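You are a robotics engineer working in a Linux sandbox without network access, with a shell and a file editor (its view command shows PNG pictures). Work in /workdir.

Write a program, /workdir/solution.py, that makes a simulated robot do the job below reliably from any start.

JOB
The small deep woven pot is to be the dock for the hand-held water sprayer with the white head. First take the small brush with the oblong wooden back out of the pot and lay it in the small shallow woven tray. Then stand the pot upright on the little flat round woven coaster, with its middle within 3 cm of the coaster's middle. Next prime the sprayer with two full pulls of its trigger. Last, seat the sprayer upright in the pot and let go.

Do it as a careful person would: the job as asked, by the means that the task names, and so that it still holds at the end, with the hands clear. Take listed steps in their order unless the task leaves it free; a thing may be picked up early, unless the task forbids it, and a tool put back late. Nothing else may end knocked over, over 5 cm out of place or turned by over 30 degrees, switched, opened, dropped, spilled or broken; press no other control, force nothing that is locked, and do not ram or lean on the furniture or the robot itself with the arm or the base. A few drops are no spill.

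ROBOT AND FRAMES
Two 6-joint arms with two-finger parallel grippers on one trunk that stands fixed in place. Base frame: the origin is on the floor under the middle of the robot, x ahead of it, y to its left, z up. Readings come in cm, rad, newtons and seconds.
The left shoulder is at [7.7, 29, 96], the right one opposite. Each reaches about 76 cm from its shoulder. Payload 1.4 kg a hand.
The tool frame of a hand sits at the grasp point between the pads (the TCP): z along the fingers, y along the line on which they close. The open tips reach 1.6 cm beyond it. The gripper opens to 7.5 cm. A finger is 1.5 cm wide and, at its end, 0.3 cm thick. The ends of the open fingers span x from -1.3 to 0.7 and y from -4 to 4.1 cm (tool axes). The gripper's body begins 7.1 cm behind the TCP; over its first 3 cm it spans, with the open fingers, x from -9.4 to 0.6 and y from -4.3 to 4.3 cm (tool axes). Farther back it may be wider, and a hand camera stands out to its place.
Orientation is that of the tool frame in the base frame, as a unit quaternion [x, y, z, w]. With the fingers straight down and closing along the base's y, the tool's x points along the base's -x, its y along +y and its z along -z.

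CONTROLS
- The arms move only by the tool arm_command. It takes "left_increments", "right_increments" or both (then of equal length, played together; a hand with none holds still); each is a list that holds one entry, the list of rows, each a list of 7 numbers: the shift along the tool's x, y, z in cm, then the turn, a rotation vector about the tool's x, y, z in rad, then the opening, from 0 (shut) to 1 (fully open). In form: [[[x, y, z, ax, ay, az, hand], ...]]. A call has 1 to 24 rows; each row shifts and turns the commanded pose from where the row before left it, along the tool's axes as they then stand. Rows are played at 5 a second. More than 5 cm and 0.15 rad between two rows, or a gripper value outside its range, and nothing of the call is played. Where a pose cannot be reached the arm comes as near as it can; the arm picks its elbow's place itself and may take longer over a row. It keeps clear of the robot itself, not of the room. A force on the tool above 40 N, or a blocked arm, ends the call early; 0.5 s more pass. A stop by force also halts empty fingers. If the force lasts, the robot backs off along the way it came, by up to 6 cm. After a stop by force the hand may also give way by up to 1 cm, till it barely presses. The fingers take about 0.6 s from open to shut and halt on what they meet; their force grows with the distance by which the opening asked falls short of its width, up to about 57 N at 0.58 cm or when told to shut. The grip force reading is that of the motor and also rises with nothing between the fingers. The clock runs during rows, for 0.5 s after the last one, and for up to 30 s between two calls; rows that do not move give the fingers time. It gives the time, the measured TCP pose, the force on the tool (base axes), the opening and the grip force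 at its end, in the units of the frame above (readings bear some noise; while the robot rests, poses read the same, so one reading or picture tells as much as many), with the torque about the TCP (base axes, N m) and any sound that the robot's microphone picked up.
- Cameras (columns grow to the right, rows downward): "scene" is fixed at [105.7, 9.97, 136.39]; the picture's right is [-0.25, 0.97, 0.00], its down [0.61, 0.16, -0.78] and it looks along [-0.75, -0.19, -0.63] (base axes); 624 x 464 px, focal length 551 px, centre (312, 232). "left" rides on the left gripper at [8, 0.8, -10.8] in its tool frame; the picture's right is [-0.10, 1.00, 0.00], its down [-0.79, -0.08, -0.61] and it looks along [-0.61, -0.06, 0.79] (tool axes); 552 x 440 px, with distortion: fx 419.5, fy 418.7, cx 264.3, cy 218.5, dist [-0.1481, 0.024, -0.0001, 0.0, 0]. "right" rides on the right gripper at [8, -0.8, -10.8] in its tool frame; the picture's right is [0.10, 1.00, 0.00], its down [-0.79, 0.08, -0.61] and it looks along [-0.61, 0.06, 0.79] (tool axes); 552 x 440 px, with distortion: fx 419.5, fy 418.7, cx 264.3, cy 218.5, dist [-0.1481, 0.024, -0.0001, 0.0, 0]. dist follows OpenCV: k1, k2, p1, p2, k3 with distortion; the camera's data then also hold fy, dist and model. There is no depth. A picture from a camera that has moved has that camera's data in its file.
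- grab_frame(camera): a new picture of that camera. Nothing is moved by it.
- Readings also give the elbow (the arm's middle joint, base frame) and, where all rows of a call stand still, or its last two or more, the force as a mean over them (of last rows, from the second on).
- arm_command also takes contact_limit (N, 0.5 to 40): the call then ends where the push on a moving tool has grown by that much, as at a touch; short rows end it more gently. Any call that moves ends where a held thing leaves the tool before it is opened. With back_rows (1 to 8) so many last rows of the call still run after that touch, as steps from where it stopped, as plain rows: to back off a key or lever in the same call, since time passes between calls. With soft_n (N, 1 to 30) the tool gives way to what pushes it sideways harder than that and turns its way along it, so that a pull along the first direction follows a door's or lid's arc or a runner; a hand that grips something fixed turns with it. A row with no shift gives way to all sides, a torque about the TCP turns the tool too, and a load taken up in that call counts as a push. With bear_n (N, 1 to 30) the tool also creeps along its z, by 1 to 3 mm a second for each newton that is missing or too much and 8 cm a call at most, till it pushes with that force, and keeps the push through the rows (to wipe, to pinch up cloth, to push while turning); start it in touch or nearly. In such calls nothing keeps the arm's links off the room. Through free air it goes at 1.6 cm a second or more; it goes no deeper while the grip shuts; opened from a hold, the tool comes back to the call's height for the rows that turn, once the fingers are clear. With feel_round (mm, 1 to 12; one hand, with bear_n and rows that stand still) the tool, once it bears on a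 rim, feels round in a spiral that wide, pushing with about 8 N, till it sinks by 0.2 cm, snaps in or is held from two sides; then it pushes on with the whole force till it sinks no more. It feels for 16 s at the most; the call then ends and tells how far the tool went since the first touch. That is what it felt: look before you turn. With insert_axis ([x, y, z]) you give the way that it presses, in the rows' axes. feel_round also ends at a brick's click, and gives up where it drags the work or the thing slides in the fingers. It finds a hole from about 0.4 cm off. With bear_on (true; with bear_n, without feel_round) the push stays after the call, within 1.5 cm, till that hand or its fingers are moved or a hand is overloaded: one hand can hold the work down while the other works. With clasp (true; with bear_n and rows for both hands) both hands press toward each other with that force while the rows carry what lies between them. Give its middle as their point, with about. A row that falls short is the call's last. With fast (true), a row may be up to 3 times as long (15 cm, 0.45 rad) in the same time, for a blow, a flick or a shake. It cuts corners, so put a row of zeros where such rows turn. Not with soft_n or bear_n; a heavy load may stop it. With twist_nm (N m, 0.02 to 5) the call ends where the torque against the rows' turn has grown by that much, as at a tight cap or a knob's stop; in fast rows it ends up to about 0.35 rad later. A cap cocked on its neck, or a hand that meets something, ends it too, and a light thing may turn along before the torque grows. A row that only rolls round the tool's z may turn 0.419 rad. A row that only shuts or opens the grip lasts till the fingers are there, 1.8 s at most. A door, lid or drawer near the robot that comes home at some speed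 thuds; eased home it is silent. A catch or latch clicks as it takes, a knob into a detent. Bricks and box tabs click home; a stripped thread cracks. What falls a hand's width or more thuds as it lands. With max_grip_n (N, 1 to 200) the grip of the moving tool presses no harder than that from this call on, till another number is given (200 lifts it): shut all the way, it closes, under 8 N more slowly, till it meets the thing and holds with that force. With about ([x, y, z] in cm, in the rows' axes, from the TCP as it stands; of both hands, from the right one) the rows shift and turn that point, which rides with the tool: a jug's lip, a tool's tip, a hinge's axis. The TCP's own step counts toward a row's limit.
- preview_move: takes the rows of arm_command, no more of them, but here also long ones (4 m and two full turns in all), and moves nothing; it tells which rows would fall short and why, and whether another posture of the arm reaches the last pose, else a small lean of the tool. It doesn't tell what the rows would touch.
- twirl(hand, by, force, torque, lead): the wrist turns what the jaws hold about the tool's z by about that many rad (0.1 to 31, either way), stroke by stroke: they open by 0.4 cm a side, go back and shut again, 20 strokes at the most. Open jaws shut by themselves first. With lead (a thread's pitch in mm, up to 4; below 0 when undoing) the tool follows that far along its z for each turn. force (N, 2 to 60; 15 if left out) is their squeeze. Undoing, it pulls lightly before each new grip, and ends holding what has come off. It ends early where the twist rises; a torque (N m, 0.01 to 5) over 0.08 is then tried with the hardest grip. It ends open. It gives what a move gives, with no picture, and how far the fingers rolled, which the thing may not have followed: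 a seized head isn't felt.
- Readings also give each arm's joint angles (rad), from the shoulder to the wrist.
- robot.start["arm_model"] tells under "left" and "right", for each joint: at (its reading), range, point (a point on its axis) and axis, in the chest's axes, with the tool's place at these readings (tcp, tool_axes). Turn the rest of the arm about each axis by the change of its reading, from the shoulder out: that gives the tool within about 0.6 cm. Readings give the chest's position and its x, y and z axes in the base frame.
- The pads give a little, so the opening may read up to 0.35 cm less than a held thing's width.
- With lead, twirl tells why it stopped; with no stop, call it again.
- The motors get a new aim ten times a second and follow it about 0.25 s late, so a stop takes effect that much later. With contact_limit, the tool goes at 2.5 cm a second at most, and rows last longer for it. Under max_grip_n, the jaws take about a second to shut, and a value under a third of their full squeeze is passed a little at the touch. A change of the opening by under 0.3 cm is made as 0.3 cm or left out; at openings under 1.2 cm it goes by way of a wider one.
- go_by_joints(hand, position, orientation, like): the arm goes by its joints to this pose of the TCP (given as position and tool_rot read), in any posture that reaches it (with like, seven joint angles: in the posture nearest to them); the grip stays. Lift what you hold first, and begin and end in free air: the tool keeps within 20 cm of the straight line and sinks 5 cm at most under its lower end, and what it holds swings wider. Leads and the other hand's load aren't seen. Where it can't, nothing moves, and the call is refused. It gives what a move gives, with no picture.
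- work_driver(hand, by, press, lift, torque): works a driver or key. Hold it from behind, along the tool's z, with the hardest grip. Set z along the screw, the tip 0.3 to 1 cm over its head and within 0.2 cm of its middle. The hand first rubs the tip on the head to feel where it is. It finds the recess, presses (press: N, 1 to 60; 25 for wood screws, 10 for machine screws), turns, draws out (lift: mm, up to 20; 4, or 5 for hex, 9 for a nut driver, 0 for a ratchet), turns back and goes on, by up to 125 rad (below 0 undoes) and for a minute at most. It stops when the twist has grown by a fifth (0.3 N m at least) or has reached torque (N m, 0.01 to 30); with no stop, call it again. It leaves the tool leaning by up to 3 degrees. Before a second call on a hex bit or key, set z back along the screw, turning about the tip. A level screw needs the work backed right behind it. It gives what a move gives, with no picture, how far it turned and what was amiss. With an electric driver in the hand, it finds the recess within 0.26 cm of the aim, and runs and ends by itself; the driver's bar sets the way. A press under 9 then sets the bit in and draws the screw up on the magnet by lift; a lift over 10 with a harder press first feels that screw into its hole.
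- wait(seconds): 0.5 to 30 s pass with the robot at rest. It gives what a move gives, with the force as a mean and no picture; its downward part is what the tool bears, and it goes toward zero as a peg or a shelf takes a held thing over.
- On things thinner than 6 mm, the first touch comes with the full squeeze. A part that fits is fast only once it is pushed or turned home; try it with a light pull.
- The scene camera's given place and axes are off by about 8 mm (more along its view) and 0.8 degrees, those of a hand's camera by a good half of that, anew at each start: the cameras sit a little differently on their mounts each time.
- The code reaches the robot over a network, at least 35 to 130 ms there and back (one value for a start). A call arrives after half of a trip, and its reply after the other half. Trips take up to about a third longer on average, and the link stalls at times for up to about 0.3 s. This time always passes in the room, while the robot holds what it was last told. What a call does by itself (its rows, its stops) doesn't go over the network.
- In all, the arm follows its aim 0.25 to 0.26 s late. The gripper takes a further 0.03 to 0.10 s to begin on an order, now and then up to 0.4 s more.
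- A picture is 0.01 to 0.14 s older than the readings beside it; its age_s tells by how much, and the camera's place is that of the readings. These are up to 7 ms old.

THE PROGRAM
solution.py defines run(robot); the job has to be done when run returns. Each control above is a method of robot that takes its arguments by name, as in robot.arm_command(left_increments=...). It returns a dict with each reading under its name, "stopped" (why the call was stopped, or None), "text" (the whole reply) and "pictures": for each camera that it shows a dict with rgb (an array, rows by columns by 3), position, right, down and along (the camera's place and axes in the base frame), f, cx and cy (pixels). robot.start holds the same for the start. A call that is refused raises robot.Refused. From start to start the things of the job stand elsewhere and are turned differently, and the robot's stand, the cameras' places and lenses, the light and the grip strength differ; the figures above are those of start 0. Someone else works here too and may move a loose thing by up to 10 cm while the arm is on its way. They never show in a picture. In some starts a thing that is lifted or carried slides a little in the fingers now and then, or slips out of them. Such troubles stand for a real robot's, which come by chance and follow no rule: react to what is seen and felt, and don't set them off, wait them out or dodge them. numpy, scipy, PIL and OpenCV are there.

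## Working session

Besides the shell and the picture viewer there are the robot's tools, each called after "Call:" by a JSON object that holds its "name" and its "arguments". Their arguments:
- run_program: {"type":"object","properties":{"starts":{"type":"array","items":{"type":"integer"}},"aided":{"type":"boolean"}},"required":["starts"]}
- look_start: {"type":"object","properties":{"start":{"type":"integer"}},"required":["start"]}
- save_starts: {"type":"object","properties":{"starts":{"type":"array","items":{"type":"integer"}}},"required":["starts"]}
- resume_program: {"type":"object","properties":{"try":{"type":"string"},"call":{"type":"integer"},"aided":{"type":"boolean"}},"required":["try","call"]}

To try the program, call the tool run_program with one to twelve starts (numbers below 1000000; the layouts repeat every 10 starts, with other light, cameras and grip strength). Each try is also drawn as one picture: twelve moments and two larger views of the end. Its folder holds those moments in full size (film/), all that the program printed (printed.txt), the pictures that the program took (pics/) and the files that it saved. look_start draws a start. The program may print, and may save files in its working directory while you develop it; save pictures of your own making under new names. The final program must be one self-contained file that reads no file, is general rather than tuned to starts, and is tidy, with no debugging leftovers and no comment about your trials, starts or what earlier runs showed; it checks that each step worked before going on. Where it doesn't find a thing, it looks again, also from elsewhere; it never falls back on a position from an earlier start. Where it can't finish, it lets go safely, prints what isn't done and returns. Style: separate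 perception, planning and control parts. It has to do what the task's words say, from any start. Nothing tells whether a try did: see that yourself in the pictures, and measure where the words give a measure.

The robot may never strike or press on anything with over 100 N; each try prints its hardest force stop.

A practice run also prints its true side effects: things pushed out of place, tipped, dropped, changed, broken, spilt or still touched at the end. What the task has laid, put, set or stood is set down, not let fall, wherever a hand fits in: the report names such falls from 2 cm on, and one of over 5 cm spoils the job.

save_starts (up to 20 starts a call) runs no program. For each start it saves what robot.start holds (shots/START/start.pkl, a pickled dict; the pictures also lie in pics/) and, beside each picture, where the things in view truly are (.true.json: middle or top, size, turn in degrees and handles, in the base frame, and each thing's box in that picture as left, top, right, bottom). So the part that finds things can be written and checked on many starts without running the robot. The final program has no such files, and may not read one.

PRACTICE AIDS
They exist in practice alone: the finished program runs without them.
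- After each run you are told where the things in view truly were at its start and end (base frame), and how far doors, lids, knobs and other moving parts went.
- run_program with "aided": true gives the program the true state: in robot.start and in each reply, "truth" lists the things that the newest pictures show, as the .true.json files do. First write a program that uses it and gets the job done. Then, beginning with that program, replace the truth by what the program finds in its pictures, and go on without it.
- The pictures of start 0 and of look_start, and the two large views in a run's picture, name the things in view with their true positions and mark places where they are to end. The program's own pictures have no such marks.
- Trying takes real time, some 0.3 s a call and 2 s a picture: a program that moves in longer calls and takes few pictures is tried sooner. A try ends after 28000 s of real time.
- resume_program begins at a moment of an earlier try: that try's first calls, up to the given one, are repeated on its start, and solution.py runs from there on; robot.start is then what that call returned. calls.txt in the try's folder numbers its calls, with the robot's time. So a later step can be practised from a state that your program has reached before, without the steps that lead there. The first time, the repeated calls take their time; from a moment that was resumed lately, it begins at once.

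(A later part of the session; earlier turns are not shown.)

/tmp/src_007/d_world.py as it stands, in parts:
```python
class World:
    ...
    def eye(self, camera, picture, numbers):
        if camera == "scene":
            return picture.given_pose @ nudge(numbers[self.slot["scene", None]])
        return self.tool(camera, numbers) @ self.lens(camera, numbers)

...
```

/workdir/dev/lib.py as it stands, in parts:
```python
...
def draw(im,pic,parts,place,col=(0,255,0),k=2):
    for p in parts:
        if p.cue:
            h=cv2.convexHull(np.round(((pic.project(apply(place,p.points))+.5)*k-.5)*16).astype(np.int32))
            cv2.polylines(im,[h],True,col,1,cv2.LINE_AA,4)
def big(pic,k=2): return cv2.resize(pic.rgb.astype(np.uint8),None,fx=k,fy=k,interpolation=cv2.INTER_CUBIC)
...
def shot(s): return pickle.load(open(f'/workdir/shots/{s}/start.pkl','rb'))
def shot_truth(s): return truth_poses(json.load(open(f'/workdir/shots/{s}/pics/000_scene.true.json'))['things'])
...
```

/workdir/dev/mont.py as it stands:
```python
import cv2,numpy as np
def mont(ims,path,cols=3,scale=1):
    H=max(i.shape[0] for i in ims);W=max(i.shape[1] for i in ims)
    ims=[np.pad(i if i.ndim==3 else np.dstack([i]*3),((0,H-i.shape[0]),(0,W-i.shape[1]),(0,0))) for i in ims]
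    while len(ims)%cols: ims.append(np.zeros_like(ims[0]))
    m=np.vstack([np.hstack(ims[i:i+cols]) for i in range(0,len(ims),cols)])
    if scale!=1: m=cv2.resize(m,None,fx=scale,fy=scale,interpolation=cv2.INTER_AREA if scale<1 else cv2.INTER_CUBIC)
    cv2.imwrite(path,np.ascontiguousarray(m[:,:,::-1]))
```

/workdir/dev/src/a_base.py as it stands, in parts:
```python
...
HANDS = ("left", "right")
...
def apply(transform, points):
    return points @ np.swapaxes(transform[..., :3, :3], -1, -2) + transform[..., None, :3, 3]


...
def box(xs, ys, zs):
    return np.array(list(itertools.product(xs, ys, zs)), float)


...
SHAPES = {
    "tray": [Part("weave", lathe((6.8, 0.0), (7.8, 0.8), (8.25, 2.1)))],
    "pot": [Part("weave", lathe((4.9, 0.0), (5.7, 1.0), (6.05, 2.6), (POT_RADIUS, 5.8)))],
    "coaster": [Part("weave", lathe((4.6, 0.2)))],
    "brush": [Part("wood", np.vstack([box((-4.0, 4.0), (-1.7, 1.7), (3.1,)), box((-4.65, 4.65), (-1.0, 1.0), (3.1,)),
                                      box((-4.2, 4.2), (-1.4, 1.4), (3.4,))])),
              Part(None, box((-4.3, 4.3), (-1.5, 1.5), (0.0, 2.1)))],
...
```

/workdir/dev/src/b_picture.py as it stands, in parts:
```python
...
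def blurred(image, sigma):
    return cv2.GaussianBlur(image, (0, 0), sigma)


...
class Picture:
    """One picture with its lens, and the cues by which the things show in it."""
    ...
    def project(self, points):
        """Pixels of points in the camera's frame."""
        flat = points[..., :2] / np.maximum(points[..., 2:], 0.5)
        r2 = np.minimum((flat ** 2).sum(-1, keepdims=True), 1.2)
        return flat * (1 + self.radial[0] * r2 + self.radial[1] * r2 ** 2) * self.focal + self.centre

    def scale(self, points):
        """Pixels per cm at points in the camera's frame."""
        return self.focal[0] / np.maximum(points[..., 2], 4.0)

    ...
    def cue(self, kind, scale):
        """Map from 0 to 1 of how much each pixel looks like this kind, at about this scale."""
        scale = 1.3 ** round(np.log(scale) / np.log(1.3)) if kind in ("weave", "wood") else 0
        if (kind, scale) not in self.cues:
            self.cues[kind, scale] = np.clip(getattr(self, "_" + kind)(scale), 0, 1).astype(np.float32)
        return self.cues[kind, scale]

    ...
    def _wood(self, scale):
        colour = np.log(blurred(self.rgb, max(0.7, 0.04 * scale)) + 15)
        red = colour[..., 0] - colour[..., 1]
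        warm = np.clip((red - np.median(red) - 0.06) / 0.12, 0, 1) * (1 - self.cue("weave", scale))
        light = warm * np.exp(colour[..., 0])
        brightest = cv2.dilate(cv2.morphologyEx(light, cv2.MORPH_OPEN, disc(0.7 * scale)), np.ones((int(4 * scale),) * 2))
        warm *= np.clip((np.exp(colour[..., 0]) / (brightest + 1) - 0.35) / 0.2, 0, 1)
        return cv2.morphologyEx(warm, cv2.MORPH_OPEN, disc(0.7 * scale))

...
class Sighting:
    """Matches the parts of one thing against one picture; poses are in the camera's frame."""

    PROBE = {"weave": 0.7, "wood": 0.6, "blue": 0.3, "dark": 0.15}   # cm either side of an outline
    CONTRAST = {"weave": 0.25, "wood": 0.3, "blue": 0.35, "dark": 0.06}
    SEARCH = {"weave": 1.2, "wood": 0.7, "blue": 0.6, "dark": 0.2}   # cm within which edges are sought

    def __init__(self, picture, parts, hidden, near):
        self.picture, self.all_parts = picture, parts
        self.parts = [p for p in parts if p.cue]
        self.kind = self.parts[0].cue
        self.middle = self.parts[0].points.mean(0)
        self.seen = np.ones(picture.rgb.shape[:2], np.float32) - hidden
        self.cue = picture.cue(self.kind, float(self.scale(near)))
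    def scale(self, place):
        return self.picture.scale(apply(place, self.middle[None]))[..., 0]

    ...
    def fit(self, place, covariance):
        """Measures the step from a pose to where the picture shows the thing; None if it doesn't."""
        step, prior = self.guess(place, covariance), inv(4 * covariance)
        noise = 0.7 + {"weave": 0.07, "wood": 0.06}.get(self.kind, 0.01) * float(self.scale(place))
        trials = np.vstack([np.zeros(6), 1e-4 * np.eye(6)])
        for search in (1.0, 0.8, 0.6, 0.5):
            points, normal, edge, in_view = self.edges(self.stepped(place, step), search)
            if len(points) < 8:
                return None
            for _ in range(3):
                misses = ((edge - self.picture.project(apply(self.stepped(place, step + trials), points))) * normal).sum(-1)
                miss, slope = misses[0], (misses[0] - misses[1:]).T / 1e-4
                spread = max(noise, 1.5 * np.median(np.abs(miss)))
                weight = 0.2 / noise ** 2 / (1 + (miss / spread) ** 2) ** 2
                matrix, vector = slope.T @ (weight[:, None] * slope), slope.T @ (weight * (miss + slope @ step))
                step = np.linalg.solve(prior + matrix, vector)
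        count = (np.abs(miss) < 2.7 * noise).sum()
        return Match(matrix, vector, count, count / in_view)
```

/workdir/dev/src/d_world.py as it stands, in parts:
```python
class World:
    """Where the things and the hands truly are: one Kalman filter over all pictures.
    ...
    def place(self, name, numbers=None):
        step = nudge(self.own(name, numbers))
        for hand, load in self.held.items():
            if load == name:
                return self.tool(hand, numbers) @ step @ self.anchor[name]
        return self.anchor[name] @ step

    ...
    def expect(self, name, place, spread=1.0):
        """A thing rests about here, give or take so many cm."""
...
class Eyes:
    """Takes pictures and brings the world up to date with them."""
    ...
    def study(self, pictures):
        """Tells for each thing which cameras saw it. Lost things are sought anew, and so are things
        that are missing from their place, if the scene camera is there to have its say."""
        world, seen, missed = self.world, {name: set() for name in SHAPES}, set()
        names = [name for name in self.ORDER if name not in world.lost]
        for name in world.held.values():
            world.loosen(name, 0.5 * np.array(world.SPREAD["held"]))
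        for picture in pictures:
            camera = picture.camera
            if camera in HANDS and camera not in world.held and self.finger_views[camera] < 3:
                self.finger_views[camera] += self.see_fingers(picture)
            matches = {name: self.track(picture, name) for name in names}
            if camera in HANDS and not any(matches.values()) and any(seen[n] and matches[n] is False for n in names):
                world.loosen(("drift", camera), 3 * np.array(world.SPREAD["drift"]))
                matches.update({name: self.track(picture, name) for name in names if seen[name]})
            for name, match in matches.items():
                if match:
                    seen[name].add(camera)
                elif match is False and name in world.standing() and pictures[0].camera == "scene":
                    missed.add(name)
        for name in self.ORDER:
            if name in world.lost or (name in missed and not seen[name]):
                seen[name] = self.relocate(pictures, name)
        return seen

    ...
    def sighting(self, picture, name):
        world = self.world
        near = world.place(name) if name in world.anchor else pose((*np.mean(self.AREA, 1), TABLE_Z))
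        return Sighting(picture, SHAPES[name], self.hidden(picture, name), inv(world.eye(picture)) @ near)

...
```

View /workdir/view/a.png

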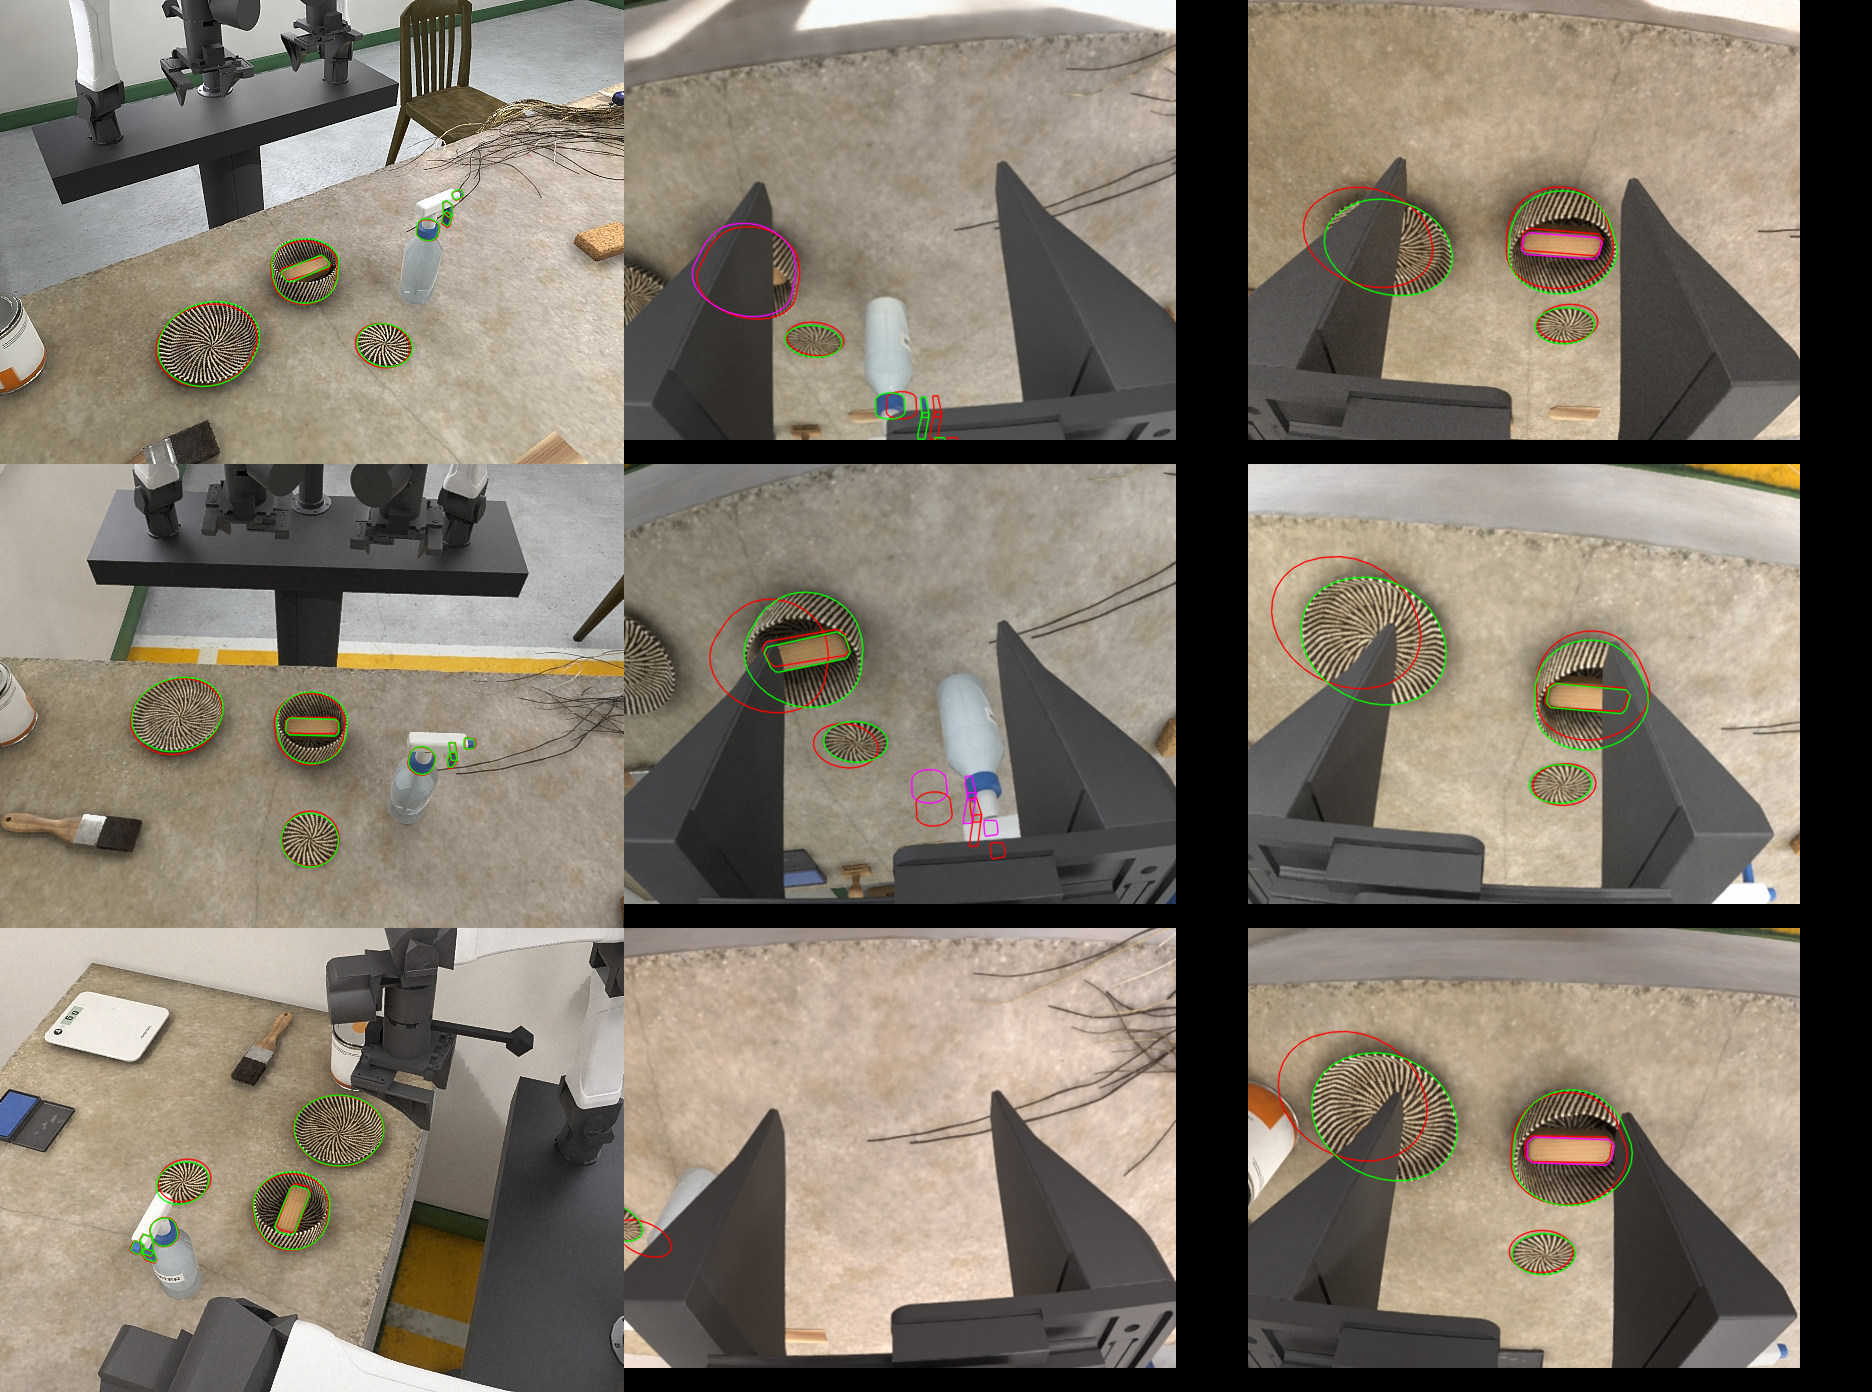

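```bash
cd /workdir/dev; cat > t4.py <<'E'
from lib import *
ims=[]
for a in sys.argv[1:]:
    s,cam=a.split(':'); s=int(s)
    d=shot(s); T=shot_truth(s); w=World(d); ey=Eyes(None,w); pics=[Picture(c,d['pictures'][c]) for c in ('scene',*HANDS)]
    for n in T: w.expect(n,T[n],.02)
    w.lost.clear(); ey.study(pics); pic=[p for p in pics if p.camera[0]==cam][0]
    si=ey.sighting(pic,'brush'); pl=inv(w.eye(pic))@w.place('brush'); c=pic.project(apply(pl,si.middle[None]))[0].astype(int); k=2; sc=float(si.scale(pl))
    colour=np.log(blurred(pic.rgb,.7)+15); red=colour[...,0]-colour[...,1]; rb=colour[...,0]-colour[...,2]
    print(a,'scale %.1f'%sc,'red med %.3f brush %.3f'%(np.median(red),red[c[1]-2:c[1]+3,c[0]-2:c[0]+3].mean()),'rb med %.3f brush %.3f'%(np.median(rb),rb[c[1]-2:c[1]+3,c[0]-2:c[0]+3].mean()))
    g=lambda x:cv2.resize(np.dstack([np.clip(x,0,1)*255]*3).astype(np.uint8),None,fx=k,fy=k,interpolation=cv2.INTER_CUBIC)
    for im in (big(pic,k),g((red-np.median(red))/.2),g(1-pic.cue('weave',sc)),g(si.cue)):
        draw(im,pic,SHAPES['brush'],pl,(0,255,0),k); ims.append(im[max(0,(c[1]-45)*k):(c[1]+45)*k,max(0,(c[0]-58)*k):(c[0]+58)*k])
mont(ims,'../view/a.png',8)
E
python t4.py 46:r 52:r 9:r 53:r 46:s 15:s 1:s 43:r 2>&1 | tail
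```

```text
46:r scale 8.5 red med 0.097 brush 0.248 rb med 0.238 brush 0.587
52:r scale 9.3 red med 0.085 brush 0.234 rb med 0.208 brush 0.554
9:r scale 8.6 red med 0.063 brush 0.207 rb med 0.195 brush 0.540
53:r scale 9.1 red med 0.085 brush 0.230 rb med 0.208 brush 0.563
46:s scale 5.4 red med 0.049 brush 0.207 rb med 0.125 brush 0.518
15:s scale 5.8 red med 0.076 brush 0.247 rb med 0.182 brush 0.626
1:s scale 5.6 red med 0.060 brush 0.237 rb med 0.125 brush 0.561
43:r scale 9.3 red med 0.047 brush 0.226 rb med 0.137 brush 0.564
```

View /workdir/view/a.png

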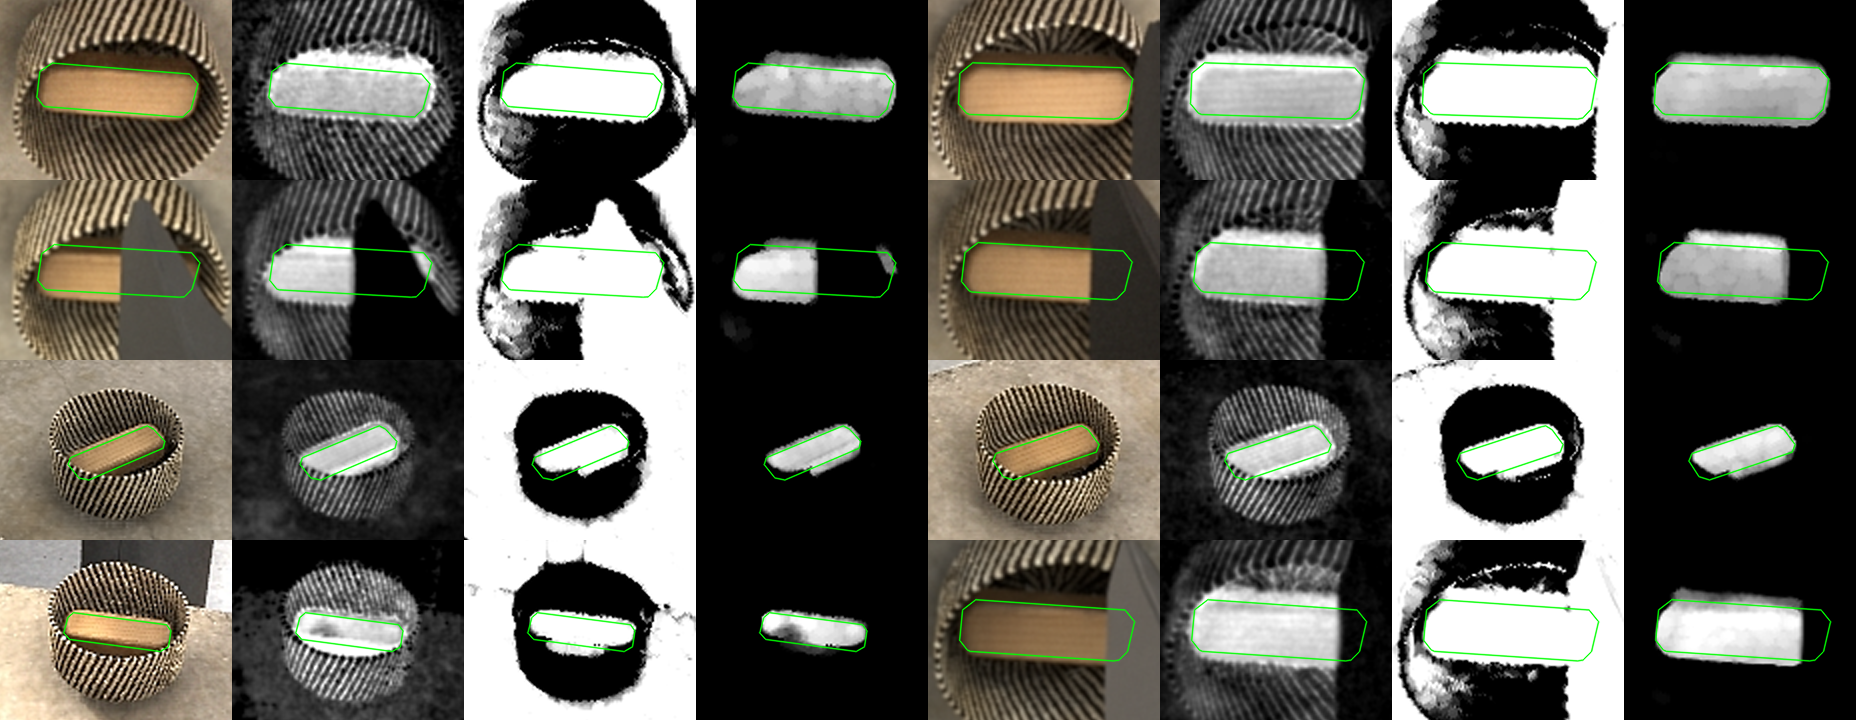

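```bash
cd /workdir/dev; python - <<'E'
s=open('src/a_base.py').read()
s=s.replace('''box((-4.0, 4.0), (-1.7, 1.7), (3.1,)), box((-4.65, 4.65), (-1.0, 1.0), (3.1,)),
                                      box((-4.2, 4.2), (-1.4, 1.4), (3.4,))])),''','''box((-4.0, 4.0), (-1.8, 1.8), (2.7, 3.1)),
                                      box((-4.7, 4.7), (-1.0, 1.0), (2.7, 3.1)),
                                      box((-4.2, 4.2), (-1.4, 1.4), (3.4,))])),''')
open('src/a_base.py','w').write(s)
s=open('src/b_picture.py').read()
s=s.replace('"wood": 0.06}.get','"wood": 0.09}.get').replace('SEARCH = {"weave": 1.2, "wood": 0.7','SEARCH = {"weave": 1.2, "wood": 1.1')
s=s.replace("(red - np.median(red) - 0.06) / 0.12","(red - np.median(red) - 0.06) / 0.08")
open('src/b_picture.py','w').write(s)
s=open('src/d_world.py').read()
s=s.replace("names = [name for name in self.ORDER if name not in world.lost]","names = [name for name in SHAPES if name not in world.lost]")
open('src/d_world.py','w').write(s)
E
export OMP_NUM_THREADS=1; (python t2.py 0 30 > /tmp/a.txt 2>&1 &  python t2.py 30 60 > /tmp/b.txt 2>&1; wait); cut -c1-220 /tmp/a.txt /tmp/b.txt | tail -60
```

```text
  1 l tra XX 12/1.00
  2 coaster not in scene; l tra XX 8/0.89 | l pot XX 12/0.46
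 11 pot not in scene; brush not in scene; 
 12 l pot XX 13/0.42
 13 brush[-12.74  -1.67  -2.45   0.01] l bru XX 0/0.00 | r bru XX 0/0.00
 19 tray[-0.88 -1.69  0.    0.01] 
 23 l pot XX 13/0.57
tray [0.   0.   0.   0.01] [0.   0.   0.   0.01]
pot [-0.16 -0.01 -0.    0.01] [0.24 0.15 0.   0.01]
coaster [ 0.22 -0.03  0.    0.01] [0.29 0.21 0.   0.  ]
brush [0.04 0.01 0.31 0.01] [2.35 0.32 0.88 0.  ]
sprayer [0.01 0.14 0.1  0.01] [0.38 0.25 2.01 0.01]
fingers 0.7 time 1.4610586563746135
 32 l pot XX 14/0.42 | l coa XX 0/0.00
 51 r spr XX 30/0.33
 53 l pot XX 18/0.56
 57 sprayer[ 0.8   2.02 -1.03  0.01] l spr XX 22/0.44
tray [ 0.    0.   -0.    0.01] [0.   0.   0.   0.01]
pot [-0.31 -0.01 -0.    0.01] [0.22 0.12 0.   0.01]
coaster [0.01 0.07 0.   0.01] [0.21 0.21 0.   0.  ]
brush [-0.13  0.07  0.7   0.  ] [0.25 0.16 0.86 0.  ]
sprayer [-0.37  0.22  0.64  0.01] [0.34 0.21 1.98 0.01]
fingers 0.6166666666666667 time 1.4576358556747437
```

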